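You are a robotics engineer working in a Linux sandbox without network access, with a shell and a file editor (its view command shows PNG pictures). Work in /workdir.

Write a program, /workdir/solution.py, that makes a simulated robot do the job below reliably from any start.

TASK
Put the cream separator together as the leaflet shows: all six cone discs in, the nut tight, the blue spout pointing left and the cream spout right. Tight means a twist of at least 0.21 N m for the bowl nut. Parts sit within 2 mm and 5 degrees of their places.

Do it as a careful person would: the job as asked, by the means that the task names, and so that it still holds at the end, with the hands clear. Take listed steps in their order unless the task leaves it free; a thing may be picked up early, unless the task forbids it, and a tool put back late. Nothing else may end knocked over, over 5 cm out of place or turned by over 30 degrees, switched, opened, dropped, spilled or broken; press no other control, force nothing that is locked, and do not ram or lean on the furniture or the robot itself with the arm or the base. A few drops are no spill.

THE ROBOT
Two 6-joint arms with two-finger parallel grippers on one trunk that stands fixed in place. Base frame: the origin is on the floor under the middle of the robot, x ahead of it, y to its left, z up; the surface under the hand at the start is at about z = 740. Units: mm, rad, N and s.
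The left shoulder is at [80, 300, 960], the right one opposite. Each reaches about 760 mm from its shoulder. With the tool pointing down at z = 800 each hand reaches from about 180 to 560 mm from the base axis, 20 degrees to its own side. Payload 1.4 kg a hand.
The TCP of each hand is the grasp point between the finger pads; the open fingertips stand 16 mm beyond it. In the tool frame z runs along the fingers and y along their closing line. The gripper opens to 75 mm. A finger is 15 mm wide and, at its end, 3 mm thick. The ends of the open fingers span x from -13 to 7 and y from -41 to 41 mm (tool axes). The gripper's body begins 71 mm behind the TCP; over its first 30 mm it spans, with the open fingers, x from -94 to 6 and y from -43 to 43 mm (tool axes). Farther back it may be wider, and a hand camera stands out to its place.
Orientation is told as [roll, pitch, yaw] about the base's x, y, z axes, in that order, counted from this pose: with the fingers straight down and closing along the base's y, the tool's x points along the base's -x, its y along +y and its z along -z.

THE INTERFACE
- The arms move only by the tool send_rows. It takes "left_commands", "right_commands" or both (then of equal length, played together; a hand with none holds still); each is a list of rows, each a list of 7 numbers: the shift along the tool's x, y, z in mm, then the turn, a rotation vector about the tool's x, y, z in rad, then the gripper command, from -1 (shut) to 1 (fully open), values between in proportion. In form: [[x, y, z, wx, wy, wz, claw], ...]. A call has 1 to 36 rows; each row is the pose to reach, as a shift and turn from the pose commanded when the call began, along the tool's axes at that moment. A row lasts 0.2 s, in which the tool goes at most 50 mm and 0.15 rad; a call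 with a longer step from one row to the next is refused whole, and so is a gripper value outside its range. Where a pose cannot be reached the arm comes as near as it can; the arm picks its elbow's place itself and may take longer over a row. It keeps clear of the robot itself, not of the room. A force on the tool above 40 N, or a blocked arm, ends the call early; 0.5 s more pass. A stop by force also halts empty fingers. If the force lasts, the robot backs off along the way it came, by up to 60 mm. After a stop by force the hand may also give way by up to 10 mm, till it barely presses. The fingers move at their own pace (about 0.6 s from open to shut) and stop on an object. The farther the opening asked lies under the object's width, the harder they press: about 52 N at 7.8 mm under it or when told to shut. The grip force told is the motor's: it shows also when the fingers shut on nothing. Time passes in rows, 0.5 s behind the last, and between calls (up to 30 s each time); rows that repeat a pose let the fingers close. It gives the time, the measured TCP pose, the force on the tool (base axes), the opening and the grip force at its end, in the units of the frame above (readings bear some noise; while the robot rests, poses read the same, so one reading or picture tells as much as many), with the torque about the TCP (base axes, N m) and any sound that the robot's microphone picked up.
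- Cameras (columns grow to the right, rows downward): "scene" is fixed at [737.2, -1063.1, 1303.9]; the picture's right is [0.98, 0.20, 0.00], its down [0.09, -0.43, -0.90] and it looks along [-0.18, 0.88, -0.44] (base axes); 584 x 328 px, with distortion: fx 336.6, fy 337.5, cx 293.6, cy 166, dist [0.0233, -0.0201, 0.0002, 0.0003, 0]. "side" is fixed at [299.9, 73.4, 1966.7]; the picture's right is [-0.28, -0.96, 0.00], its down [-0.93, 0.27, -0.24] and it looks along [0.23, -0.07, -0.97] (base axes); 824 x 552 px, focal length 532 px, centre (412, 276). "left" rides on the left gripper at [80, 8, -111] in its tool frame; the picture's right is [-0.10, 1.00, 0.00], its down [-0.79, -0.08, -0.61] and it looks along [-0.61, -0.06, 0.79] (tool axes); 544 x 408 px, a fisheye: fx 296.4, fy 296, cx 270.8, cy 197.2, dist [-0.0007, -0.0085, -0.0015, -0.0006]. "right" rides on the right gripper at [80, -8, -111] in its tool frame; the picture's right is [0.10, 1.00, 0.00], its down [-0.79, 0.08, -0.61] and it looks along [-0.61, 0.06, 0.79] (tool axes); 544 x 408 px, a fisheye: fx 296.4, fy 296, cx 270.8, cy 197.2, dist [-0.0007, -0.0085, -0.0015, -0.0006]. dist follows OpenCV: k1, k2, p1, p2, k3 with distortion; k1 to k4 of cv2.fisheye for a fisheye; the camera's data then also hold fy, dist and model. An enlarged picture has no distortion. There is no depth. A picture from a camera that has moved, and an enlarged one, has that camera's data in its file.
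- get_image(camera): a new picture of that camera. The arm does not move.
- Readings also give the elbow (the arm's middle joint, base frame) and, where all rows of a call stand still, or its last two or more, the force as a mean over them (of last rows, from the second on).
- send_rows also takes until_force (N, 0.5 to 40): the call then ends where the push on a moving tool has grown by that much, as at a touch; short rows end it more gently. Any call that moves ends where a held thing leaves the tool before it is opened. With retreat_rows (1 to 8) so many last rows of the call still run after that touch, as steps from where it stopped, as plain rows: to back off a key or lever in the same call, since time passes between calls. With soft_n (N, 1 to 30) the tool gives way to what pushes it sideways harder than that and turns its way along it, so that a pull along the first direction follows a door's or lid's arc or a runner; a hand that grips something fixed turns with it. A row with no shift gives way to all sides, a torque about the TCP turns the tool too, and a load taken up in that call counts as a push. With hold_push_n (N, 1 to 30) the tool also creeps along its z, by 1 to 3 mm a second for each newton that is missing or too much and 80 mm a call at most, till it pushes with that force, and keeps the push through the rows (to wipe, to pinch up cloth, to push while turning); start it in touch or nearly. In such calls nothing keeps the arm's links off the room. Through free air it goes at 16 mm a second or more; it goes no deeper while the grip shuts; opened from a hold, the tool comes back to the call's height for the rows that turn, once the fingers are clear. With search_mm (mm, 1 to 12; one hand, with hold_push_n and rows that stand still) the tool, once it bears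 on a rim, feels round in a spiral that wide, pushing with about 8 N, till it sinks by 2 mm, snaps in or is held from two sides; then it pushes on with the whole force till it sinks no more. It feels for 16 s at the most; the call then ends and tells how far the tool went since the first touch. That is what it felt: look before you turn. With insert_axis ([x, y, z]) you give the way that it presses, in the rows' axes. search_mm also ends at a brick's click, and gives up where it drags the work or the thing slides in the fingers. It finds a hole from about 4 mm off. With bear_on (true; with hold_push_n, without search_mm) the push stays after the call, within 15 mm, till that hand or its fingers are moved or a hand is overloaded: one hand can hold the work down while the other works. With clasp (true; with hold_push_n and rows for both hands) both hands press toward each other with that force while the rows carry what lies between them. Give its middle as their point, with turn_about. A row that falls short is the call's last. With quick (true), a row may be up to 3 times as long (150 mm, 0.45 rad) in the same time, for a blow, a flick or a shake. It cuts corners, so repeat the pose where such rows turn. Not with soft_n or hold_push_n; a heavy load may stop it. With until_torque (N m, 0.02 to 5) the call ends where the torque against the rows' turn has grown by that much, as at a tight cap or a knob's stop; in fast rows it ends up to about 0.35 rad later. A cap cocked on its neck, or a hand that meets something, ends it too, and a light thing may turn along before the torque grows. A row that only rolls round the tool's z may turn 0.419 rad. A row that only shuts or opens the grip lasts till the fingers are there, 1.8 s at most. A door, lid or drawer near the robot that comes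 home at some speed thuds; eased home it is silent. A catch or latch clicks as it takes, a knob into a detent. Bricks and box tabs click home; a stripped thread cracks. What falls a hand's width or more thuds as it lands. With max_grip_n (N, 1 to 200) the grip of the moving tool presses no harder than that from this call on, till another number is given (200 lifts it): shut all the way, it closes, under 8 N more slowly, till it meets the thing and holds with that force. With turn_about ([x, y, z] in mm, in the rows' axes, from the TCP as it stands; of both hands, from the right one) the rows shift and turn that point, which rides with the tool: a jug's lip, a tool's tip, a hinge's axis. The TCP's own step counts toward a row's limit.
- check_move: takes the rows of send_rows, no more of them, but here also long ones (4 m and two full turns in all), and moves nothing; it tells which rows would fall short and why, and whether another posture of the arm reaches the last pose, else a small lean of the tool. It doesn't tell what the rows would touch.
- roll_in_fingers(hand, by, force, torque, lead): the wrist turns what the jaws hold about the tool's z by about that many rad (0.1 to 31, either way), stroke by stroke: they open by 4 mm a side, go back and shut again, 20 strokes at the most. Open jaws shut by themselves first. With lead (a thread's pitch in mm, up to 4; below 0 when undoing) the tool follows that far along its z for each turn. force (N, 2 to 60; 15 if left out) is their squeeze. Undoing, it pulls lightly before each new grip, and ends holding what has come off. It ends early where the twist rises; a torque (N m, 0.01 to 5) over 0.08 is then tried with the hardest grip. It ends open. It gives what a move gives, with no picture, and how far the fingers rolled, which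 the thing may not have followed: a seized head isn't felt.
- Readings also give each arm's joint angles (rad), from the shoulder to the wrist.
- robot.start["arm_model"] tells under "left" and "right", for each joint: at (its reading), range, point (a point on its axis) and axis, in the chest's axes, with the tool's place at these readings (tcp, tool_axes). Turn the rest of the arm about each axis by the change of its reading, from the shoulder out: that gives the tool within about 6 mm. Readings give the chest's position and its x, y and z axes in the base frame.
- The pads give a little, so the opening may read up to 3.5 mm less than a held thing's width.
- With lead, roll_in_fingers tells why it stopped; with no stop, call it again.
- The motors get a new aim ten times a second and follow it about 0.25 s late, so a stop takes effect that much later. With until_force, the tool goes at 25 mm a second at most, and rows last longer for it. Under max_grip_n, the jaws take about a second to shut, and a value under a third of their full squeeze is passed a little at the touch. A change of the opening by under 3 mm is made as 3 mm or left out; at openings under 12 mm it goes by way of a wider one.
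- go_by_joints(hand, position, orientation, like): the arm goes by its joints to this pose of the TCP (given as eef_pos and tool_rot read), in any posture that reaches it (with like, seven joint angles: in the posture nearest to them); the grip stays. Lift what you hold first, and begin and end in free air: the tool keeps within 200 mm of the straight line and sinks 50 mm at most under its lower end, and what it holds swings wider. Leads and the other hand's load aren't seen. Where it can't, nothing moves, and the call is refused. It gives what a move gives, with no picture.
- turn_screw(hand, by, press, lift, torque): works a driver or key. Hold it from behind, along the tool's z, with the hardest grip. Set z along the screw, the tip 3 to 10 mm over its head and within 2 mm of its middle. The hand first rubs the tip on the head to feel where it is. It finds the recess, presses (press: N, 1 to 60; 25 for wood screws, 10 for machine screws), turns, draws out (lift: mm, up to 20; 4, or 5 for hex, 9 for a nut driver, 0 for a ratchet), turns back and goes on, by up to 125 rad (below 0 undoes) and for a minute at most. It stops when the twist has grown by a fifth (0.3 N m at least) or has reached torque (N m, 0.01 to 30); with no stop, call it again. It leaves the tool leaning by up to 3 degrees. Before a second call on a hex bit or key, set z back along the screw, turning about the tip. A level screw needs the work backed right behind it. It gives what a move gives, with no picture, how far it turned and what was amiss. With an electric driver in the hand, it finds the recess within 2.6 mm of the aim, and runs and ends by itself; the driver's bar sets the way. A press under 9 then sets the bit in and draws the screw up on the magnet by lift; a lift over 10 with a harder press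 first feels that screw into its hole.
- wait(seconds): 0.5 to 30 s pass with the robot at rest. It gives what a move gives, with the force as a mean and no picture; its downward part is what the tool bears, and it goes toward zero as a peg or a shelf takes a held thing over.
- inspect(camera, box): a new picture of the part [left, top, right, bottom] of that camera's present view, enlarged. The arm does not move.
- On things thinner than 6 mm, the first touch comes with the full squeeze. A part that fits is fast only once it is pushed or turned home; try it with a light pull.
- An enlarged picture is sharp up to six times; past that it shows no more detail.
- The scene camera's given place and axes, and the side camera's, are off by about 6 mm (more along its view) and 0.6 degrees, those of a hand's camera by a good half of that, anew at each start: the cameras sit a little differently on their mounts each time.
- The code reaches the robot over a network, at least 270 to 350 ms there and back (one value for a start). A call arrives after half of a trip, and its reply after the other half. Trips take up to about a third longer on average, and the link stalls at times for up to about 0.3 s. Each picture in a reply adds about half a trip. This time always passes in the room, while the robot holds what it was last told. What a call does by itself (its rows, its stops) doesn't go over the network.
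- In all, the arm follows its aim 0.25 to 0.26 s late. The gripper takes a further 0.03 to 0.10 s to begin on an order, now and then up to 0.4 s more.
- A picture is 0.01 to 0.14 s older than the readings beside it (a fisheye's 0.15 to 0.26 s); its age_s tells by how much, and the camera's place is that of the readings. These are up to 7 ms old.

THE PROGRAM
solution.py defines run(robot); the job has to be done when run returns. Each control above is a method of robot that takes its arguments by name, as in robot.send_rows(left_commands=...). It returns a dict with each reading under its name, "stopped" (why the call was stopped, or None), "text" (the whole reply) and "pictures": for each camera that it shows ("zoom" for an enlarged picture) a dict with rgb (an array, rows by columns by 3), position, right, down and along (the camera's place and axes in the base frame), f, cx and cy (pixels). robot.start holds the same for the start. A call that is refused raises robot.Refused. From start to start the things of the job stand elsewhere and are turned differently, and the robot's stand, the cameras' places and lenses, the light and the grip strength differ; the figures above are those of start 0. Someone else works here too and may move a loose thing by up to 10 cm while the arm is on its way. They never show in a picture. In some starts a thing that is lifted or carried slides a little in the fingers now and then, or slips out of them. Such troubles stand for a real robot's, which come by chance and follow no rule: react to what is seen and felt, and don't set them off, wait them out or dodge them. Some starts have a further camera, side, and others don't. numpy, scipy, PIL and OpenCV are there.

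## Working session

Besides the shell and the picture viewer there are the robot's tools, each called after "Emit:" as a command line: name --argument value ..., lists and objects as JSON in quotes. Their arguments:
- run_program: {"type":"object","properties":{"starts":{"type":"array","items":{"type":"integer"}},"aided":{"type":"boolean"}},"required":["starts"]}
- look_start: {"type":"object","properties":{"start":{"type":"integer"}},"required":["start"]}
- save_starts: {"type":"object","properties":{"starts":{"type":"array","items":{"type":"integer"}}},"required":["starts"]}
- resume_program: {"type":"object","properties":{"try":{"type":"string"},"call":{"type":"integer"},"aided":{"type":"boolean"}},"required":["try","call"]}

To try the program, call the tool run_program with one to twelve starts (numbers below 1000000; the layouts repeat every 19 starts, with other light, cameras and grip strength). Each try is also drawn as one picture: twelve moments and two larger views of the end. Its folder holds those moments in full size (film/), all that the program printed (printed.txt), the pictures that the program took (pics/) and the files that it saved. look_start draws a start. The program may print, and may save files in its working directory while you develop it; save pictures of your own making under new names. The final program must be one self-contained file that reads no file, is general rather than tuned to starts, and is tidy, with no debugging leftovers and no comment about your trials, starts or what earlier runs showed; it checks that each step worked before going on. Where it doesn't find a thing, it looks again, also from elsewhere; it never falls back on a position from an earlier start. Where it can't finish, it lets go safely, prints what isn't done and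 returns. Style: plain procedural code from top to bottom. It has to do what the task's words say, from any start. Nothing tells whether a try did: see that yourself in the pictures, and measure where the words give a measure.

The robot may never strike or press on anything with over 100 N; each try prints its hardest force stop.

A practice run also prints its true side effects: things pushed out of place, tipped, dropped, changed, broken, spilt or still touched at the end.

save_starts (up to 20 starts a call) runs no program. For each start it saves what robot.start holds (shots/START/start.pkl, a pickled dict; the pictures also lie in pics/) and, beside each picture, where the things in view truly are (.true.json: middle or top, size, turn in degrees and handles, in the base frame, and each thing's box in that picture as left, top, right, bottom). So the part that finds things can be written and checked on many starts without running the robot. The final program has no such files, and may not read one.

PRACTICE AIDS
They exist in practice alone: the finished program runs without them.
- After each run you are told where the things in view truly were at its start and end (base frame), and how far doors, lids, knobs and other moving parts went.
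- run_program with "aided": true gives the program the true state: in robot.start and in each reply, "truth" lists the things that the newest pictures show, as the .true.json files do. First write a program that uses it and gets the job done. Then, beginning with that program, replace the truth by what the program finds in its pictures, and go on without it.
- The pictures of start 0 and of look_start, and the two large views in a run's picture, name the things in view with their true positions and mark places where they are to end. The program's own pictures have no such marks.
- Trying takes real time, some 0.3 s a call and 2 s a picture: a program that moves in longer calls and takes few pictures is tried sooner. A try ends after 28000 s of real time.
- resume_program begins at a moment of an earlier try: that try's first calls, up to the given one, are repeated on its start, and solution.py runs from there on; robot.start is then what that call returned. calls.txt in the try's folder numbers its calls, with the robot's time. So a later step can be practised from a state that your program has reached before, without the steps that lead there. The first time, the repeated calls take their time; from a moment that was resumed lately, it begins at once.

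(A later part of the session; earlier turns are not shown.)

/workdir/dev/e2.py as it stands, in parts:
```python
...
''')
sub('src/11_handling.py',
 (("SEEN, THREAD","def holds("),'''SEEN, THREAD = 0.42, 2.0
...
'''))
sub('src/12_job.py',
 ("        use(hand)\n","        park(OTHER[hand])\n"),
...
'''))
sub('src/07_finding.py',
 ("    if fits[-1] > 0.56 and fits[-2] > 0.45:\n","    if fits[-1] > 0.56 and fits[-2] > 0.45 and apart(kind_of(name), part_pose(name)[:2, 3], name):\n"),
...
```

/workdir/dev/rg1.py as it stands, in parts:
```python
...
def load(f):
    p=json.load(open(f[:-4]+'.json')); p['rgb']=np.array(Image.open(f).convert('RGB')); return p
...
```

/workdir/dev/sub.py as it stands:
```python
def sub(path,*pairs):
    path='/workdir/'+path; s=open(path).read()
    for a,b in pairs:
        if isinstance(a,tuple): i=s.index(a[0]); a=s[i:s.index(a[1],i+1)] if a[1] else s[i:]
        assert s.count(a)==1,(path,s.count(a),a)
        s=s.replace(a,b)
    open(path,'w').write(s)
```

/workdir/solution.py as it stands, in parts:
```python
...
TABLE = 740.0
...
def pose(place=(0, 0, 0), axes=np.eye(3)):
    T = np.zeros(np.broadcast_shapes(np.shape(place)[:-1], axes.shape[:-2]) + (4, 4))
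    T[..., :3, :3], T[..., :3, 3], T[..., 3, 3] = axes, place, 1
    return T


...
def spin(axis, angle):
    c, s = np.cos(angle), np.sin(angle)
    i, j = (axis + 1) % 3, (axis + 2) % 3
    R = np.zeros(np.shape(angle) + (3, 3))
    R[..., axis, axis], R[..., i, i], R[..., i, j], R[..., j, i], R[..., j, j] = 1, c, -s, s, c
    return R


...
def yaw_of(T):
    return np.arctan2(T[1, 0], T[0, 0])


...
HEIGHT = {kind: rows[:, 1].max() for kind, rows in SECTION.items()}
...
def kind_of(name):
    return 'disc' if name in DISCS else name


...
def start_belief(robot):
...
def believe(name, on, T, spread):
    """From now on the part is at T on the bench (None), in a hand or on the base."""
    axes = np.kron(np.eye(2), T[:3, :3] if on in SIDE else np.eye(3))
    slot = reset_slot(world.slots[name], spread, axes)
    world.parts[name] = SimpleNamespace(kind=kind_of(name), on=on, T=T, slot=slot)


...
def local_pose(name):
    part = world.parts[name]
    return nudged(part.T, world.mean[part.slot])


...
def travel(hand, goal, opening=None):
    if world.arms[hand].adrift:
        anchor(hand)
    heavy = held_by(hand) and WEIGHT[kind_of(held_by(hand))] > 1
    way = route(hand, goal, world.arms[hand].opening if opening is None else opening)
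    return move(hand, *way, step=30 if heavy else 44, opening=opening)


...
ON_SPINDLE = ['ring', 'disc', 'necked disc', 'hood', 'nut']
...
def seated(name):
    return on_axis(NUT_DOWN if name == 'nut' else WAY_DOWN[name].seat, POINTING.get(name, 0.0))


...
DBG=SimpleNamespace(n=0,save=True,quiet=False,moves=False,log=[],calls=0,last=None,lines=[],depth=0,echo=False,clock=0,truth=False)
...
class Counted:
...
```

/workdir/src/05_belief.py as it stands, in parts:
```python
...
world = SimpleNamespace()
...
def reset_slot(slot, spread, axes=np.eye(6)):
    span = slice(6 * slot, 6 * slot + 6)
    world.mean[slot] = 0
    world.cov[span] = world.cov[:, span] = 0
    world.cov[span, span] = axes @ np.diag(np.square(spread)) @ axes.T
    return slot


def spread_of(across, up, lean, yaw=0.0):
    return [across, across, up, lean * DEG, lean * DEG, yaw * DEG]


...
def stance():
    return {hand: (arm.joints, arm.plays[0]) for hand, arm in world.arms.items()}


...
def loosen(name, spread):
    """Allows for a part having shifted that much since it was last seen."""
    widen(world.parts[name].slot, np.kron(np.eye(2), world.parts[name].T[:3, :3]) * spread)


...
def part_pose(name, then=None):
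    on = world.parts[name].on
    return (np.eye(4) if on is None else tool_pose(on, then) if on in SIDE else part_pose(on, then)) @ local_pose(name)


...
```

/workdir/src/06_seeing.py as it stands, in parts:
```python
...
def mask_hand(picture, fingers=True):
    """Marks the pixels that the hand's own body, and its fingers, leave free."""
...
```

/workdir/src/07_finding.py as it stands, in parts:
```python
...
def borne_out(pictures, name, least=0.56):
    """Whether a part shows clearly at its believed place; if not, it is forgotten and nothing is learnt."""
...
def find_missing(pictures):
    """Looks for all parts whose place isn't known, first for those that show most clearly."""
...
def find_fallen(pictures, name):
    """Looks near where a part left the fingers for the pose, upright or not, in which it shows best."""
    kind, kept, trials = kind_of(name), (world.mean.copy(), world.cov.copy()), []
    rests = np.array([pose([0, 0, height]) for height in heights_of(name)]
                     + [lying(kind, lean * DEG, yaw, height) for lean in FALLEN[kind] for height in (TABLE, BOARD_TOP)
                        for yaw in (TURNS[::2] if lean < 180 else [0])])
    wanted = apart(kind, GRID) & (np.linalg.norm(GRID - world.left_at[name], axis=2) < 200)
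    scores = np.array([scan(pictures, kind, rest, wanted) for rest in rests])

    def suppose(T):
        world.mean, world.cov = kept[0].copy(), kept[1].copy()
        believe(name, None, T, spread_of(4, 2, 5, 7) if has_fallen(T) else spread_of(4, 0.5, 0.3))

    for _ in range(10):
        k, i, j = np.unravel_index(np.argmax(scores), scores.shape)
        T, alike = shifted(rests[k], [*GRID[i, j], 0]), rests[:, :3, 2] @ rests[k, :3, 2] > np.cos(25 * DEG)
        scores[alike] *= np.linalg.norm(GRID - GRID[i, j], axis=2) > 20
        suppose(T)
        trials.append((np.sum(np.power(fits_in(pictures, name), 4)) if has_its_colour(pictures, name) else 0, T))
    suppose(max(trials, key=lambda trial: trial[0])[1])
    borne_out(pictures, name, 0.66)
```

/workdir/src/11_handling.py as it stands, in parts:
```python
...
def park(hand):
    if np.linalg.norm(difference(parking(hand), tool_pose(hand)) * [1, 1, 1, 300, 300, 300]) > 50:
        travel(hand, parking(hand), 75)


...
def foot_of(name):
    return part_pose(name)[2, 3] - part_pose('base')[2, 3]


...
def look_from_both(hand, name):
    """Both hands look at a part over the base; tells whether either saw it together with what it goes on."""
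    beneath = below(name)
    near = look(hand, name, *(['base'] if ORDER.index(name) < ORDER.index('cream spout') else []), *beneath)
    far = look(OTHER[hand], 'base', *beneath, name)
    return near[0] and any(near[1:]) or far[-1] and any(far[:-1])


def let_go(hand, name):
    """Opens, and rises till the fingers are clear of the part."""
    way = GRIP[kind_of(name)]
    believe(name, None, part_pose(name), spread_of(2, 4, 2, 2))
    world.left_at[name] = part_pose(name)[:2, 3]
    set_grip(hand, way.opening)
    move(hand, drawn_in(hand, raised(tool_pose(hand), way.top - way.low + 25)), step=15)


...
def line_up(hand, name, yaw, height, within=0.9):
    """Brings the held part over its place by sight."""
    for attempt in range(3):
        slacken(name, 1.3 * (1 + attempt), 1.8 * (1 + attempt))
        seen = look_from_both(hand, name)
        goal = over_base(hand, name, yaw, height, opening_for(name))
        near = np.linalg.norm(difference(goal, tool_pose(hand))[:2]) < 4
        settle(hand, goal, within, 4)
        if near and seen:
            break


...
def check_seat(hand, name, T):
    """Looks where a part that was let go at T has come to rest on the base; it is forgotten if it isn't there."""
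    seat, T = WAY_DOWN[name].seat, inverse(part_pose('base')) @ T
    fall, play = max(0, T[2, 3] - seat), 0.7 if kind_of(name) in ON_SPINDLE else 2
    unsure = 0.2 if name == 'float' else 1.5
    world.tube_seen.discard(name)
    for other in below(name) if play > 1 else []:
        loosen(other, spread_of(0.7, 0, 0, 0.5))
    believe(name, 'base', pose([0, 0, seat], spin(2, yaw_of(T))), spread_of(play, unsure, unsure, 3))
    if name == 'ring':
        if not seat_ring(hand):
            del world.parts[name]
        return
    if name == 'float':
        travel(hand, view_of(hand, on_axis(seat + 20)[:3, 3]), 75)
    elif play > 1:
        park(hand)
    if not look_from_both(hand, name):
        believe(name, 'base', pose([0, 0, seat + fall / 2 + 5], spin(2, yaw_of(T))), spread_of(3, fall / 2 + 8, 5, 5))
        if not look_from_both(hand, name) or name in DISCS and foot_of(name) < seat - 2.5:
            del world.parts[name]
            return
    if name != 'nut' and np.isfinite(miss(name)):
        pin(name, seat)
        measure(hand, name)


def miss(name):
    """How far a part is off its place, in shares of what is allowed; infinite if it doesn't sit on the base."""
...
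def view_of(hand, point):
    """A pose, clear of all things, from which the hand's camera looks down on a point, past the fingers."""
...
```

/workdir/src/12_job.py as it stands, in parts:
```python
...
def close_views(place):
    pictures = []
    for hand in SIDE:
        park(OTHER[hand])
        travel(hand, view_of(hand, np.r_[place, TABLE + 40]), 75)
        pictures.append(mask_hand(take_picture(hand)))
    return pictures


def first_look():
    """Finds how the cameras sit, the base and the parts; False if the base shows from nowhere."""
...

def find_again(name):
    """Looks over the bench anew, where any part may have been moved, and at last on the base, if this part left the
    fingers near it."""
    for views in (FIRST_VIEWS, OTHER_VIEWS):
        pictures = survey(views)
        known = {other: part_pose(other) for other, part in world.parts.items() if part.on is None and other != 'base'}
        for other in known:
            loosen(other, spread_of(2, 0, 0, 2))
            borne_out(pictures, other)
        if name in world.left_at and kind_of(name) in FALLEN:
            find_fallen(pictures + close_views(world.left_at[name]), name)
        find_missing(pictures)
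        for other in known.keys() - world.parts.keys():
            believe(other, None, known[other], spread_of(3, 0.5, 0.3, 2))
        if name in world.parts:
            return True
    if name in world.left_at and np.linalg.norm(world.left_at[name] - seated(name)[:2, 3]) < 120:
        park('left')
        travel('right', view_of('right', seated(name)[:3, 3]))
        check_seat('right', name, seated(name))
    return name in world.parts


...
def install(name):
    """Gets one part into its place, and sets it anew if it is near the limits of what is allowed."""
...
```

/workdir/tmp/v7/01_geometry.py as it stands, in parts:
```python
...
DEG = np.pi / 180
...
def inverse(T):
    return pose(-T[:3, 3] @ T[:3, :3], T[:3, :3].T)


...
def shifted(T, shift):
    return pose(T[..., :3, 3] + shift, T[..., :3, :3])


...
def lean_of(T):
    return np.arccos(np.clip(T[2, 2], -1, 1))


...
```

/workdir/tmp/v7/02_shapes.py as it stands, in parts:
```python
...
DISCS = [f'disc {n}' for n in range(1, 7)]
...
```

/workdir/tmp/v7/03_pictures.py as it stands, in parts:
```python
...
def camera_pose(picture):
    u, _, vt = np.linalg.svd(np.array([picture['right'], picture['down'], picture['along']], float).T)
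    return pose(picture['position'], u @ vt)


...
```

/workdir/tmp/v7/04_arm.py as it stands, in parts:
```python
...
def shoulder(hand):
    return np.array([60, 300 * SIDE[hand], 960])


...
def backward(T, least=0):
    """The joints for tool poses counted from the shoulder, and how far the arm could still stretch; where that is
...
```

Emit:
run_program --starts '[197,71,0,3,10,96]' --aided true

```text
start 197: the program ran to its end; ended at 134 s after 45 calls; force stops 0; side effects: none; picture: runs/064_start197/film.png
truly, at the start (base frame, mm): sealing ring middle [450.0, 340.0, 762.0], turned -92.0 degrees; cone disc middle [448.0, 252.0, 769.0], turned -92.0 degrees; cone disc middle [445.0, 164.0, 769.0], turned -92.0 degrees; cone disc middle [442.0, 76.0, 769.0], turned -92.0 degrees; cone disc middle [540.0, 337.0, 769.0], turned -92.0 degrees; cone disc middle [538.0, 249.0, 769.0], turned -92.0 degrees; cone disc middle [535.0, 161.0, 769.0], turned -92.0 degrees; necked disc middle [532.0, 73.0, 778.0], turned -92.0 degrees; bowl hood middle [491.0, -71.0, 773.0], turned 93.0 degrees; milk spout middle [719.0, 139.0, 770.0], turned -21.0 degrees; cream spout middle [490.0, -244.0, 761.0], turned -77.0 degrees; float chamber middle [713.0, -163.0, 768.0], turned 143.0 degrees; float middle [457.0, -412.0, 752.0], turned -147.0 degrees; milk can middle [730.0, -448.0, 783.0], turned 102.0 degrees; bowl nut middle [421.0, -34.0, 746.0], turned -98.0 degrees; peg board middle [491.0, 206.0, 760.0], turned -92.0 degrees
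truly, at the end (base frame, mm): sealing ring middle [645.0, -50.0, 850.0], turned -162.0 degrees; cone disc middle [448.0, 252.0, 769.0], turned -92.0 degrees; cone disc middle [445.0, 164.0, 769.0], turned -92.0 degrees; cone disc middle [442.0, 76.0, 769.0], turned -92.0 degrees; cone disc middle [540.0, 337.0, 769.0], turned -92.0 degrees; cone disc middle [538.0, 249.0, 769.0], turned -92.0 degrees; cone disc middle [535.0, 161.0, 769.0], turned -92.0 degrees; necked disc middle [532.0, 73.0, 778.0], turned -92.0 degrees; bowl hood middle [491.0, -71.0, 773.0], turned 93.0 degrees; milk spout middle [719.0, 139.0, 770.0], turned -21.0 degrees; cream spout middle [490.0, -244.0, 761.0], turned -77.0 degrees; float chamber middle [713.0, -163.0, 768.0], turned 143.0 degrees; float middle [457.0, -412.0, 752.0], turned -147.0 degrees; milk can middle [730.0, -448.0, 783.0], turned 102.0 degrees; bowl nut middle [421.0, -34.0, 746.0], turned -98.0 degrees; separator crank middle [736.0, -50.0, 769.0], turned to -0.0 degrees (shut 0.0, open 360.0)
truly, parts that move: separator crank turns from 0 (shut) to 360 (open) degrees: -0 at the start, -0 to -0 on the way, -0 at the end
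measured [0. 0.] true [0. 0. 0.] tilt 0
True

start 71: the program ran to its end; ended at 205 s after 77 calls; force stops 0; side effects: none; picture: runs/064_start71/film.png
truly, at the start (base frame, mm): sealing ring middle [399.0, 332.0, 762.0], turned -88.0 degrees; cone disc middle [403.0, 244.0, 769.0], turned -88.0 degrees; cone disc middle [406.0, 156.0, 769.0], turned -88.0 degrees; cone disc middle [409.0, 68.0, 769.0], turned -88.0 degrees; cone disc middle [489.0, 335.0, 769.0], turned -88.0 degrees; cone disc middle [493.0, 247.0, 769.0], turned -88.0 degrees; cone disc middle [496.0, 159.0, 769.0], turned -88.0 degrees; necked disc middle [499.0, 71.0, 778.0], turned -88.0 degrees; bowl hood middle [490.0, -63.0, 773.0], turned -156.0 degrees; milk spout middle [640.0, 56.0, 770.0], turned -89.0 degrees; cream spout middle [461.0, -297.0, 761.0], turned -95.0 degrees; float chamber middle [653.0, -261.0, 768.0], turned 20.0 degrees; float middle [366.0, -479.0, 752.0], turned -73.0 degrees; milk can middle [586.0, -554.0, 783.0], turned 12.0 degrees; bowl nut middle [483.0, -146.0, 746.0], turned -9.0 degrees; peg board middle [449.0, 202.0, 760.0], turned -88.0 degrees
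truly, at the end (base frame, mm): sealing ring middle [594.0, -100.0, 850.0], turned -83.0 degrees; cone disc middle [403.0, 244.0, 769.0], turned -88.0 degrees; cone disc middle [406.0, 156.0, 769.0], turned -88.0 degrees; cone disc middle [409.0, 68.0, 769.0], turned -88.0 degrees; cone disc middle [489.0, 335.0, 769.0], turned -88.0 degrees; cone disc middle [493.0, 247.0, 769.0], turned -88.0 degrees; cone disc middle [496.0, 159.0, 769.0], turned -88.0 degrees; necked disc middle [499.0, 71.0, 778.0], turned -88.0 degrees; bowl hood middle [490.0, -63.0, 773.0], turned -156.0 degrees; milk spout middle [640.0, 56.0, 770.0], turned -89.0 degrees; cream spout middle [461.0, -297.0, 761.0], turned -95.0 degrees; float chamber middle [653.0, -261.0, 768.0], turned 20.0 degrees; float middle [366.0, -479.0, 752.0], turned -73.0 degrees; milk can middle [586.0, -554.0, 783.0], turned 12.0 degrees; bowl nut middle [483.0, -146.0, 746.0], turned -9.0 degrees; separator crank middle [686.0, -100.0, 769.0], turned to -0.0 degrees (shut 0.0, open 360.0)
truly, parts that move: separator crank turns from 0 (shut) to 360 (open) degrees: -0 at the start, -0 to -0 on the way, -0 at the end
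staged [-5. -8.]
measured [-4.  -6.9] true [-4. -7.  4.] tilt 11
measured [-2.6 -5.4] true [-3. -6.  4.] tilt 7
measured [0. 0.] true [-1.  0.  0.] tilt 0
True

start 0: the program ran to its end; ended at 174 s after 60 calls; force stops 0; side effects: none; picture: runs/064_start0/film.png
truly, at the start (base frame, mm): sealing ring middle [395.0, 323.0, 762.0], turned -91.0 degrees; cone disc middle [394.0, 235.0, 769.0], turned -91.0 degrees; cone disc middle [393.0, 147.0, 769.0], turned -91.0 degrees; cone disc middle [392.0, 59.0, 769.0], turned -91.0 degrees; cone disc middle [485.0, 322.0, 769.0], turned -91.0 degrees; cone disc middle [484.0, 234.0, 769.0], turned -91.0 degrees; cone disc middle [483.0, 146.0, 769.0], turned -91.0 degrees; necked disc middle [482.0, 58.0, 778.0], turned -91.0 degrees; bowl hood middle [479.0, -68.0, 773.0], turned -83.0 degrees; milk spout middle [646.0, 53.0, 770.0], turned 117.0 degrees; cream spout middle [436.0, -312.0, 761.0], turned -96.0 degrees; float chamber middle [648.0, -283.0, 768.0], turned 103.0 degrees; float middle [526.0, -559.0, 752.0], turned -35.0 degrees; milk can middle [707.0, -496.0, 783.0], turned -154.0 degrees; bowl nut middle [395.0, -79.0, 746.0], turned -22.0 degrees; peg board middle [439.0, 191.0, 760.0], turned -91.0 degrees
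truly, at the end (base frame, mm): sealing ring middle [594.0, -99.0, 850.0], turned -169.0 degrees; cone disc middle [394.0, 235.0, 769.0], turned -91.0 degrees; cone disc middle [393.0, 147.0, 769.0], turned -91.0 degrees; cone disc middle [392.0, 59.0, 769.0], turned -91.0 degrees; cone disc middle [485.0, 322.0, 769.0], turned -91.0 degrees; cone disc middle [484.0, 234.0, 769.0], turned -91.0 degrees; cone disc middle [483.0, 146.0, 769.0], turned -91.0 degrees; necked disc middle [482.0, 58.0, 778.0], turned -91.0 degrees; bowl hood middle [479.0, -68.0, 773.0], turned -83.0 degrees; milk spout middle [646.0, 53.0, 770.0], turned 117.0 degrees; cream spout middle [436.0, -312.0, 761.0], turned -96.0 degrees; float chamber middle [648.0, -283.0, 768.0], turned 103.0 degrees; float middle [526.0, -559.0, 752.0], turned -35.0 degrees; milk can middle [707.0, -496.0, 783.0], turned -154.0 degrees; bowl nut middle [395.0, -79.0, 746.0], turned -22.0 degrees; separator crank middle [686.0, -100.0, 769.0], turned to -0.0 degrees (shut 0.0, open 360.0)
truly, parts that move: separator crank turns from 0 (shut) to 360 (open) degrees: -0 at the start, -0 to -0 on the way, -0 at the end
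staged [-8.  4.]
measured [-3.4  2.1] true [-5.  3.  3.] tilt 6
measured [0. 0.] true [-1.  1.  0.] tilt 0
True

start 3: the program ran to its end; ended at 185 s after 63 calls; force stops 0; side effects: none; picture: runs/064_start3/film.png
truly, at the start (base frame, mm): sealing ring middle [409.0, 363.0, 762.0], turned -86.0 degrees; cone disc middle [416.0, 275.0, 769.0], turned -86.0 degrees; cone disc middle [422.0, 187.0, 769.0], turned -86.0 degrees; cone disc middle [428.0, 100.0, 769.0], turned -86.0 degrees; cone disc middle [499.0, 369.0, 769.0], turned -86.0 degrees; cone disc middle [505.0, 281.0, 769.0], turned -86.0 degrees; cone disc middle [511.0, 194.0, 769.0], turned -86.0 degrees; necked disc middle [518.0, 106.0, 778.0], turned -86.0 degrees; bowl hood middle [747.0, 32.0, 773.0], turned -108.0 degrees; milk spout middle [642.0, 317.0, 770.0], turned 87.0 degrees; cream spout middle [495.0, -137.0, 761.0], turned -97.0 degrees; float chamber middle [711.0, -96.0, 768.0], turned -179.0 degrees; float middle [461.0, -381.0, 752.0], turned -82.0 degrees; milk can middle [661.0, -392.0, 783.0], turned 113.0 degrees; bowl nut middle [437.0, 22.0, 746.0], turned -150.0 degrees; peg board middle [463.0, 234.0, 760.0], turned -86.0 degrees
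truly, at the end (base frame, mm): sealing ring middle [595.0, 1.0, 850.0], turned -166.0 degrees; cone disc middle [416.0, 275.0, 769.0], turned -86.0 degrees; cone disc middle [422.0, 187.0, 769.0], turned -86.0 degrees; cone disc middle [428.0, 100.0, 769.0], turned -86.0 degrees; cone disc middle [499.0, 369.0, 769.0], turned -86.0 degrees; cone disc middle [505.0, 281.0, 769.0], turned -86.0 degrees; cone disc middle [511.0, 194.0, 769.0], turned -86.0 degrees; necked disc middle [518.0, 106.0, 778.0], turned -86.0 degrees; bowl hood middle [747.0, 32.0, 773.0], turned -108.0 degrees; milk spout middle [642.0, 317.0, 770.0], turned 87.0 degrees; cream spout middle [495.0, -137.0, 761.0], turned -97.0 degrees; float chamber middle [711.0, -96.0, 768.0], turned -179.0 degrees; float middle [461.0, -381.0, 752.0], turned -82.0 degrees; milk can middle [661.0, -392.0, 783.0], turned 113.0 degrees; bowl nut middle [437.0, 22.0, 746.0], turned -150.0 degrees; separator crank middle [686.0, 0.0, 769.0], turned to -0.0 degrees (shut 0.0, open 360.0)
truly, parts that move: separator crank turns from 0 (shut) to 360 (open) degrees: -0 at the start, -0 to -0 on the way, -0 at the end
staged [-9.  2.]
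measured [-1.9  0.7] true [-2.  0.  1.] tilt 2
measured [0. 0.] true [0. 1. 0.] tilt 0
True

start 10: the program ran to its end; ended at 139 s after 47 calls; force stops 0; side effects: none; picture: runs/064_start10/film.png
truly, at the start (base frame, mm): sealing ring middle [456.0, 461.0, 762.0], turned -90.0 degrees; cone disc middle [457.0, 373.0, 769.0], turned -90.0 degrees; cone disc middle [458.0, 285.0, 769.0], turned -90.0 degrees; cone disc middle [458.0, 197.0, 769.0], turned -90.0 degrees; cone disc middle [546.0, 461.0, 769.0], turned -90.0 degrees; cone disc middle [547.0, 373.0, 769.0], turned -90.0 degrees; cone disc middle [548.0, 285.0, 769.0], turned -90.0 degrees; necked disc middle [548.0, 197.0, 778.0], turned -90.0 degrees; bowl hood middle [503.0, 70.0, 773.0], turned 68.0 degrees; milk spout middle [684.0, 337.0, 770.0], turned 96.0 degrees; cream spout middle [537.0, -179.0, 761.0], turned 88.0 degrees; float chamber middle [765.0, -99.0, 768.0], turned -141.0 degrees; float middle [557.0, -413.0, 752.0], turned -176.0 degrees; milk can middle [762.0, -344.0, 783.0], turned 96.0 degrees; bowl nut middle [419.0, 37.0, 746.0], turned 126.0 degrees; peg board middle [502.0, 329.0, 760.0], turned -90.0 degrees
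truly, at the end (base frame, mm): sealing ring middle [645.0, 51.0, 850.0], turned -151.0 degrees; cone disc middle [457.0, 373.0, 769.0], turned -90.0 degrees; cone disc middle [458.0, 285.0, 769.0], turned -90.0 degrees; cone disc middle [458.0, 197.0, 769.0], turned -90.0 degrees; cone disc middle [546.0, 461.0, 769.0], turned -90.0 degrees; cone disc middle [547.0, 373.0, 769.0], turned -90.0 degrees; cone disc middle [548.0, 285.0, 769.0], turned -90.0 degrees; necked disc middle [548.0, 197.0, 778.0], turned -90.0 degrees; bowl hood middle [503.0, 70.0, 773.0], turned 68.0 degrees; milk spout middle [684.0, 337.0, 770.0], turned 96.0 degrees; cream spout middle [537.0, -179.0, 761.0], turned 88.0 degrees; float chamber middle [765.0, -99.0, 768.0], turned -141.0 degrees; float middle [557.0, -413.0, 752.0], turned -176.0 degrees; milk can middle [762.0, -344.0, 783.0], turned 96.0 degrees; bowl nut middle [419.0, 37.0, 746.0], turned 126.0 degrees; separator crank middle [736.0, 50.0, 769.0], turned to -0.0 degrees (shut 0.0, open 360.0)
truly, parts that move: separator crank turns from 0 (shut) to 360 (open) degrees: -0 at the start, -0 to -0 on the way, -0 at the end
staged [-7. -6.]
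measured [0. 0.] true [0. 1. 0.] tilt 0
True

start 96: the program ran to its end; ended at 267 s after 94 calls; force stops 0; side effects: none; picture: runs/064_start96/film.png
truly, at the start (base frame, mm): sealing ring middle [478.0, 301.0, 762.0], turned -96.0 degrees; cone disc middle [469.0, 213.0, 769.0], turned -96.0 degrees; cone disc middle [461.0, 125.0, 769.0], turned -96.0 degrees; cone disc middle [452.0, 38.0, 769.0], turned -96.0 degrees; cone disc middle [568.0, 292.0, 769.0], turned -96.0 degrees; cone disc middle [559.0, 204.0, 769.0], turned -96.0 degrees; cone disc middle [550.0, 117.0, 769.0], turned -96.0 degrees; necked disc middle [541.0, 29.0, 778.0], turned -96.0 degrees; bowl hood middle [502.0, -100.0, 773.0], turned -138.0 degrees; milk spout middle [705.0, 67.0, 770.0], turned 84.0 degrees; cream spout middle [554.0, -289.0, 761.0], turned -96.0 degrees; float chamber middle [805.0, -247.0, 768.0], turned 73.0 degrees; float middle [515.0, -559.0, 752.0], turned 7.0 degrees; milk can middle [701.0, -527.0, 783.0], turned 81.0 degrees; bowl nut middle [409.0, -176.0, 746.0], turned -9.0 degrees; peg board middle [510.0, 165.0, 760.0], turned -96.0 degrees
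truly, at the end (base frame, mm): sealing ring middle [645.0, -150.0, 850.0], turned 165.0 degrees; cone disc middle [469.0, 213.0, 769.0], turned -96.0 degrees; cone disc middle [461.0, 125.0, 769.0], turned -96.0 degrees; cone disc middle [452.0, 38.0, 769.0], turned -96.0 degrees; cone disc middle [568.0, 292.0, 769.0], turned -96.0 degrees; cone disc middle [559.0, 204.0, 769.0], turned -96.0 degrees; cone disc middle [550.0, 117.0, 769.0], turned -96.0 degrees; necked disc middle [541.0, 29.0, 778.0], turned -96.0 degrees; bowl hood middle [502.0, -100.0, 773.0], turned -138.0 degrees; milk spout middle [705.0, 67.0, 770.0], turned 84.0 degrees; cream spout middle [554.0, -289.0, 761.0], turned -96.0 degrees; float chamber middle [805.0, -247.0, 768.0], turned 73.0 degrees; float middle [515.0, -559.0, 752.0], turned 7.0 degrees; milk can middle [701.0, -527.0, 783.0], turned 81.0 degrees; bowl nut middle [409.0, -176.0, 746.0], turned -9.0 degrees; separator crank middle [736.0, -150.0, 769.0], turned to -0.0 degrees (shut 0.0, open 360.0)
truly, parts that move: separator crank turns from 0 (shut) to 360 (open) degrees: -0 at the start, -0 to -0 on the way, -0 at the end
staged [ 5. -7.]
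measured [ 3.2 -5.1] true [ 4. -6.  4.] tilt 10
measured [ 1.5 -1.3] true [ 2. -3.  2.] tilt 3
measured [0. 0.] true [0. 0. 0.] tilt 0
True
```

```bash
cd /workdir && cat > dev/rg6.py <<'E'
import glob,json,re,sys,pickle,os,time
exec(''.join(open(f).read() for f in sorted(glob.glob('/workdir/src/[0-9]*.py'))))
from PIL import Image
np.set_printoptions(suppress=True,precision=2,linewidth=170)
vars(world).update(pickle.load(open(sorted(glob.glob('/workdir/runs/064_start197/world_*.pkl'))[-1],'rb')))
pics=[]
for f in '104_left 106_left 109_left 112_right 115_right 117_right 121_left 124_right'.split():
    h=f[4:]; f='/workdir/runs/063_start197/pics/'+f; p=json.load(open(f+'.json')); p['rgb']=np.array(Image.open(f+'.png').convert('RGB')); a=world.arms[h]
    a.read=shifted(camera_pose(p),a.bias)@inverse(a.mount); a.joints=backward(shifted(a.read,-shoulder(h)))[0]
    a.plays=a.plays[-1:]+a.plays[:-1]; reset_slot(a.plays[0],spread_of(1.2,1,.17,.17))
    pics.append(mask_hand(dict(p,hand=h,stance=stance(),opening=75)))
name='disc 1'; print([(n,part_pose(n)[:2,3].round()) for n in DISCS]); del world.parts[name]; world.left_at[name]=np.array([645.,-50])
known={o:part_pose(o) for o,p in world.parts.items() if p.on is None and o!='base'}
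for o in known:
    loosen(o,spread_of(2,0,0,2))
    if not borne_out(pics[:6],o): print('lost',o)
_f=fits_in
def fits_in(p,n):
    r=_f(p,n); print(n,part_pose(n)[:3,3].round(),'lean %.0f'%(lean_of(part_pose(n))/DEG),np.array(r[-4:])); return r
find_fallen(pics,name); print('fallen',name in world.parts); find_missing(pics[:6]); print('missing',name in world.parts)
E
time python dev/rg6.py
```

```text
[('disc 1', array([440.,  76.])), ('disc 2', array([441., 164.])), ('disc 3', array([443., 252.])), ('disc 4', array([532., 162.])), ('disc 5', array([534., 250.])), ('disc 6', array([535., 338.]))]
disc 1 [ 647. -213.  765.] lean 40 [0.49 0.54 0.6  0.69]
disc 1 [ 701. -242.  754.] lean 29 [0.54 0.57 0.59 0.62]
disc 1 [755. -62. 749.] lean 31 [0.55 0.63 0.63 0.68]
disc 1 [752.   0. 754.] lean 35 [0.48 0.5  0.61 0.66]
disc 1 [750.  18. 757.] lean 33 [0.38 0.42 0.64 0.7 ]
disc 1 [798.  65. 764.] lean 22 [0.44 0.47 0.5  0.61]
disc 1 [ 684. -222.  766.] lean 29 [0.5  0.55 0.58 0.65]
disc 1 [733. -94. 764.] lean 36 [0.41 0.56 0.61 0.61]
disc 1 [ 647. -184.  771.] lean 36 [0.47 0.53 0.53 0.55]
disc 1 [ 661. -229.  750.] lean 38 [0.6  0.65 0.68 0.71]
disc 1 [ 661. -229.  750.] lean 38 [0.6  0.65 0.68 0.71]
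fallen True
missing True
real	0m24.116s
user	0m25.464s
sys	0m0.135s
```

```bash
cd /workdir && grep -n "left_at" src/*.py | cut -c1-150 && cat > /tmp/e.py <<'E'
from sub import sub
import re
for f in ('/workdir/src/11_handling.py',):
    s=open(f).read(); s=s.replace("world.left_at[name] = part_pose(name)[:2, 3]","world.left_at[name] = part_pose(name)[:3, 3]"); open(f,'w').write(s)
sub('src/07_finding.py',("GRID - world.left_at[name], axis=2","GRID - world.left_at[name][:2], axis=2"))
sub('src/12_job.py',
("np.r_[place, TABLE + 40]","np.r_[place[:2], TABLE + 40]"),
('''def find_again(name):
    """Looks over the bench anew, where any part may have been moved, and at last on the base, if this part left the
    fingers near it."""
    for views''','''def find_on_base(name):
    park('left')
    travel('right', view_of('right', seated(name)[:3, 3]), 75)
    check_seat('right', name, seated(name))
    return name in world.parts


def find_again(name):
    """Looks over the bench anew, where any part may have been moved, and on the base if this part left the fingers
    near it: there first if it was on the spindle by then."""
    *aside, foot = world.left_at.get(name, np.inf) - part_pose('base')[:3, 3]
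    if kind_of(name) in ON_SPINDLE and np.hypot(*aside) < 12 and foot < HEIGHT['base'] - 10 and find_on_base(name):
        return True
    for views'''),
('''    if name in world.left_at and np.linalg.norm(world.left_at[name] - seated(name)[:2, 3]) < 120:
        park('left')
        travel('right', view_of('right', seated(name)[:3, 3]))
        check_seat('right', name, seated(name))
    return name in world.parts
''','''    return np.hypot(*aside) < 120 and find_on_base(name)
'''))
sub('src/11_handling.py',
('''        if not look_from_both(hand, name) or name in DISCS and foot_of(name) < seat - 2.5:
            del world.parts[name]
            return
    if name != 'nut' and''','''        if not look_from_both(hand, name) or name in DISCS and foot_of(name) < seat - 2.5:
            del world.parts[name]
            return
    if name != 'nut' and'''))
E
cd dev && PYTHONPATH=. python /tmp/e.py; cd .. && cat > dev/rg7.py <<'E'
DBG.save=False
_cs=check_seat; FORGET={'ring','disc 1'}
def check_seat(h,n,T):
    _cs(h,n,T)
    if n in FORGET: FORGET.discard(n); del world.parts[n]
def run(robot):
    robot=Counted(robot); start_belief(robot); first_look()
    for n in ('ring','disc 1'): print(n,install(n),miss(n),DBG.calls)
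    T=part_pose('disc 2'); print('absent disc found on base:',find_on_base('disc 2'),local_pose('disc 2')[:3,3] if 'disc 2' in world.parts else None)
E
dev/mk.sh dev/full.py dev/rg7.py; python -m py_compile solution.py; grep -h "SITS disc" runs/062_start*/trace.txt | awk '{n=$4; gsub(/\]/,""); for(i=1;i<=NF;i++) if($i=="lean") print $(i-1)-110-4*n}' | sort -n | sed -n '1,3p;$p' | tr '\n' ' '
```

```text
src/05_belief.py:36:    world.aside, world.left_at = dict.fromkeys(ORDER, np.zeros(2)), {}
src/07_finding.py:173:    wanted = apart(kind, GRID) & (np.linalg.norm(GRID - world.left_at[name], axis=2) < 200)
src/11_handling.py:76:    world.left_at[name] = part_pose(name)[:2, 3]
src/11_handling.py:83:    world.left_at[name] = part_pose(name)[:2, 3]
src/11_handling.py:246:        world.left_at[name] = part_pose(name)[:2, 3]
src/12_job.py:70:        if name in world.left_at and kind_of(name) in FALLEN:
src/12_job.py:71:            find_fallen(pictures + close_views(world.left_at[name]), name)
src/12_job.py:77:    if name in world.left_at and np.linalg.norm(world.left_at[name] - seated(name)[:2, 3]) < 120:
-0.4 -0.4 -0.3 0.6 
```

Emit:
run_program --starts '[197,3]' --aided true

```text
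start 197: the program ran to its end; ended at 226 s after 86 calls; force stops 0; side effects: none; picture: runs/065_start197/film.png
truly, at the start (base frame, mm): sealing ring middle [450.0, 340.0, 762.0], turned -92.0 degrees; cone disc middle [448.0, 252.0, 769.0], turned -92.0 degrees; cone disc middle [445.0, 164.0, 769.0], turned -92.0 degrees; cone disc middle [442.0, 76.0, 769.0], turned -92.0 degrees; cone disc middle [540.0, 337.0, 769.0], turned -92.0 degrees; cone disc middle [538.0, 249.0, 769.0], turned -92.0 degrees; cone disc middle [535.0, 161.0, 769.0], turned -92.0 degrees; necked disc middle [532.0, 73.0, 778.0], turned -92.0 degrees; bowl hood middle [491.0, -71.0, 773.0], turned 93.0 degrees; milk spout middle [719.0, 139.0, 770.0], turned -21.0 degrees; cream spout middle [490.0, -244.0, 761.0], turned -77.0 degrees; float chamber middle [713.0, -163.0, 768.0], turned 143.0 degrees; float middle [457.0, -412.0, 752.0], turned -147.0 degrees; milk can middle [730.0, -448.0, 783.0], turned 102.0 degrees; bowl nut middle [421.0, -34.0, 746.0], turned -98.0 degrees; peg board middle [491.0, 206.0, 760.0], turned -92.0 degrees
truly, at the end (base frame, mm): sealing ring middle [645.0, -50.0, 850.0], turned -163.0 degrees; cone disc middle [448.0, 252.0, 769.0], turned -92.0 degrees; cone disc middle [445.0, 164.0, 769.0], turned -92.0 degrees; cone disc middle [645.0, -50.0, 863.0], turned -105.0 degrees; cone disc middle [540.0, 337.0, 769.0], turned -92.0 degrees; cone disc middle [538.0, 249.0, 769.0], turned -92.0 degrees; cone disc middle [535.0, 161.0, 769.0], turned -92.0 degrees; necked disc middle [532.0, 73.0, 778.0], turned -92.0 degrees; bowl hood middle [491.0, -71.0, 773.0], turned 93.0 degrees; milk spout middle [719.0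, 139.0, 770.0], turned -21.0 degrees; cream spout middle [490.0, -244.0, 761.0], turned -77.0 degrees; float chamber middle [713.0, -163.0, 768.0], turned 143.0 degrees; float middle [457.0, -412.0, 752.0], turned -147.0 degrees; milk can middle [730.0, -448.0, 783.0], turned 102.0 degrees; bowl nut middle [421.0, -34.0, 746.0], turned -98.0 degrees; separator crank middle [736.0, -50.0, 769.0], turned to -0.0 degrees (shut 0.0, open 360.0)
truly, parts that move: separator crank turns from 0 (shut) to 360 (open) degrees: -0 at the start, -0 to -0 on the way, -0 at the end
ring True 0.0 52
disc 1 True 0.0 83
absent disc found on base: True [ -0.7   0.2 115.4]

start 3: the program ran to its end; ended at 231 s after 81 calls; force stops 0; side effects: none; picture: runs/065_start3/film.png
truly, at the start (base frame, mm): sealing ring middle [409.0, 363.0, 762.0], turned -86.0 degrees; cone disc middle [416.0, 275.0, 769.0], turned -86.0 degrees; cone disc middle [422.0, 187.0, 769.0], turned -86.0 degrees; cone disc middle [428.0, 100.0, 769.0], turned -86.0 degrees; cone disc middle [499.0, 369.0, 769.0], turned -86.0 degrees; cone disc middle [505.0, 281.0, 769.0], turned -86.0 degrees; cone disc middle [511.0, 194.0, 769.0], turned -86.0 degrees; necked disc middle [518.0, 106.0, 778.0], turned -86.0 degrees; bowl hood middle [747.0, 32.0, 773.0], turned -108.0 degrees; milk spout middle [642.0, 317.0, 770.0], turned 87.0 degrees; cream spout middle [495.0, -137.0, 761.0], turned -97.0 degrees; float chamber middle [711.0, -96.0, 768.0], turned -179.0 degrees; float middle [461.0, -381.0, 752.0], turned -82.0 degrees; milk can middle [661.0, -392.0, 783.0], turned 113.0 degrees; bowl nut middle [437.0, 22.0, 746.0], turned -150.0 degrees; peg board middle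 [463.0, 234.0, 760.0], turned -86.0 degrees
truly, at the end (base frame, mm): sealing ring middle [596.0, 0.0, 850.0], turned -162.0 degrees; cone disc middle [595.0, 0.0, 863.0], turned -60.0 degrees; cone disc middle [422.0, 187.0, 769.0], turned -86.0 degrees; cone disc middle [428.0, 100.0, 769.0], turned -86.0 degrees; cone disc middle [499.0, 369.0, 769.0], turned -86.0 degrees; cone disc middle [505.0, 281.0, 769.0], turned -86.0 degrees; cone disc middle [511.0, 194.0, 769.0], turned -86.0 degrees; necked disc middle [518.0, 106.0, 778.0], turned -86.0 degrees; bowl hood middle [747.0, 32.0, 773.0], turned -108.0 degrees; milk spout middle [642.0, 317.0, 770.0], turned 87.0 degrees; cream spout middle [495.0, -137.0, 761.0], turned -97.0 degrees; float chamber middle [711.0, -96.0, 768.0], turned -179.0 degrees; float middle [461.0, -381.0, 752.0], turned -82.0 degrees; milk can middle [661.0, -392.0, 783.0], turned 113.0 degrees; bowl nut middle [437.0, 22.0, 746.0], turned -150.0 degrees; separator crank middle [686.0, 0.0, 769.0], turned to -0.0 degrees (shut 0.0, open 360.0)
truly, parts that move: separator crank turns from 0 (shut) to 360 (open) degrees: -0 at the start, -0 to -0 on the way, -0 at the end
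ring True 0.0 47
disc 1 True 0.0 78
absent disc found on base: True [ -1.2   0.1 116. ]
```

```bash
cd /workdir && grep -h "SITS disc" runs/04[4-9]_start*/trace.txt runs/05[0-6]_start*/trace.txt runs/062_start*/trace.txt | awk '{n=$4; gsub(/\]/,""); for(i=1;i<=NF;i++) if($i=="lean") print $(i-1)-110-4*n}' | sort -n > /tmp/z.txt; wc -l < /tmp/z.txt; head -5 /tmp/z.txt | tr '\n' ' '; tail -3 /tmp/z.txt | tr '\n' ' '; cat > /tmp/e.py <<'E'
from sub import sub
sub('src/11_handling.py',
('''    if not look_from_both(hand, name):
        believe(name, 'base', pose([0, 0, seat + fall / 2 + 5], spin(2, yaw_of(T))), spread_of(3, fall / 2 + 8, 5, 5))
        if not look_from_both(hand, name) or name in DISCS and foot_of(name) < seat - 2.5:
            del world.parts[name]
            return
    if name != 'nut' and''','''    seen = look_from_both(hand, name)
    if not seen:
        believe(name, 'base', pose([0, 0, seat + fall / 2 + 5], spin(2, yaw_of(T))), spread_of(3, fall / 2 + 8, 5, 5))
        seen = look_from_both(hand, name)
    if not seen or name in DISCS and local_pose(name)[2, 3] < seat - 2.2:
        del world.parts[name]
    elif name != 'nut' and'''))
E
cd dev && PYTHONPATH=. python /tmp/e.py; cd ..; grep "see#.*disc 2\|see#.*disc 1" runs/065_start3/trace.txt | tail -4 | cut -c1-130; grep "see#.*disc 2\|see#.*disc 1" runs/065_start197/trace.txt | tail -4 | cut -c1-130; cat src/[0-9]*.py > solution.py; cp solution.py tmp/final_066.py; awk 'length>120' solution.py | wc -l; python -m py_compile solution.py; python -m pyflakes solution.py 2>&1 | head
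```

```text
288
-0.4 -0.4 -0.4 -0.3 -0.3 0.6 0.6 0.7 [80] see#41 r z disc 2 fit 0.83 OK at [596.4  -0.5 857.8] axis [-0.8 -0.3] inno [ 1.7  0.6 -0.5]
[80] see#43 r z disc 1 fit 0.84 OK at [595.3  -1.1 854.7] axis [-0.5 -0.1] inno [-0.   1.5 -2.5]
[81] see#45 l z disc 1 fit 0.00 NO at [601.7  -7.6 850.8] axis [-0.6 -0.2] inno [-3.7 -3.7  7.9]
[81] see#46 l z disc 2 fit 0.77 OK at [594.4   1.3 854.9] axis [-0.6  0.2] inno [ 0.7  0.7 -2.2]
[85] see#44 r z disc 2 fit 0.87 OK at [643.9 -47.3 855.7] axis [-0.4 -0.4] inno [ 1.6 -3.1  1.3]
[85] see#46 r z disc 1 fit 0.89 OK at [643.1 -48.1 854.4] axis [-0.3 -0. ] inno [-0.   0.4 -0.3]
[86] see#48 l z disc 1 fit 0.76 OK at [643.  -48.  854.4] axis [-0.5  0.1] inno [ 0.   0.1 -0.3]
[86] see#49 l z disc 2 fit 0.78 OK at [643.1 -48.2 854.3] axis [-0.5  0.1] inno [ 0.1 -0.3  0.2]
0
python3.13: No module named pyflakes
```

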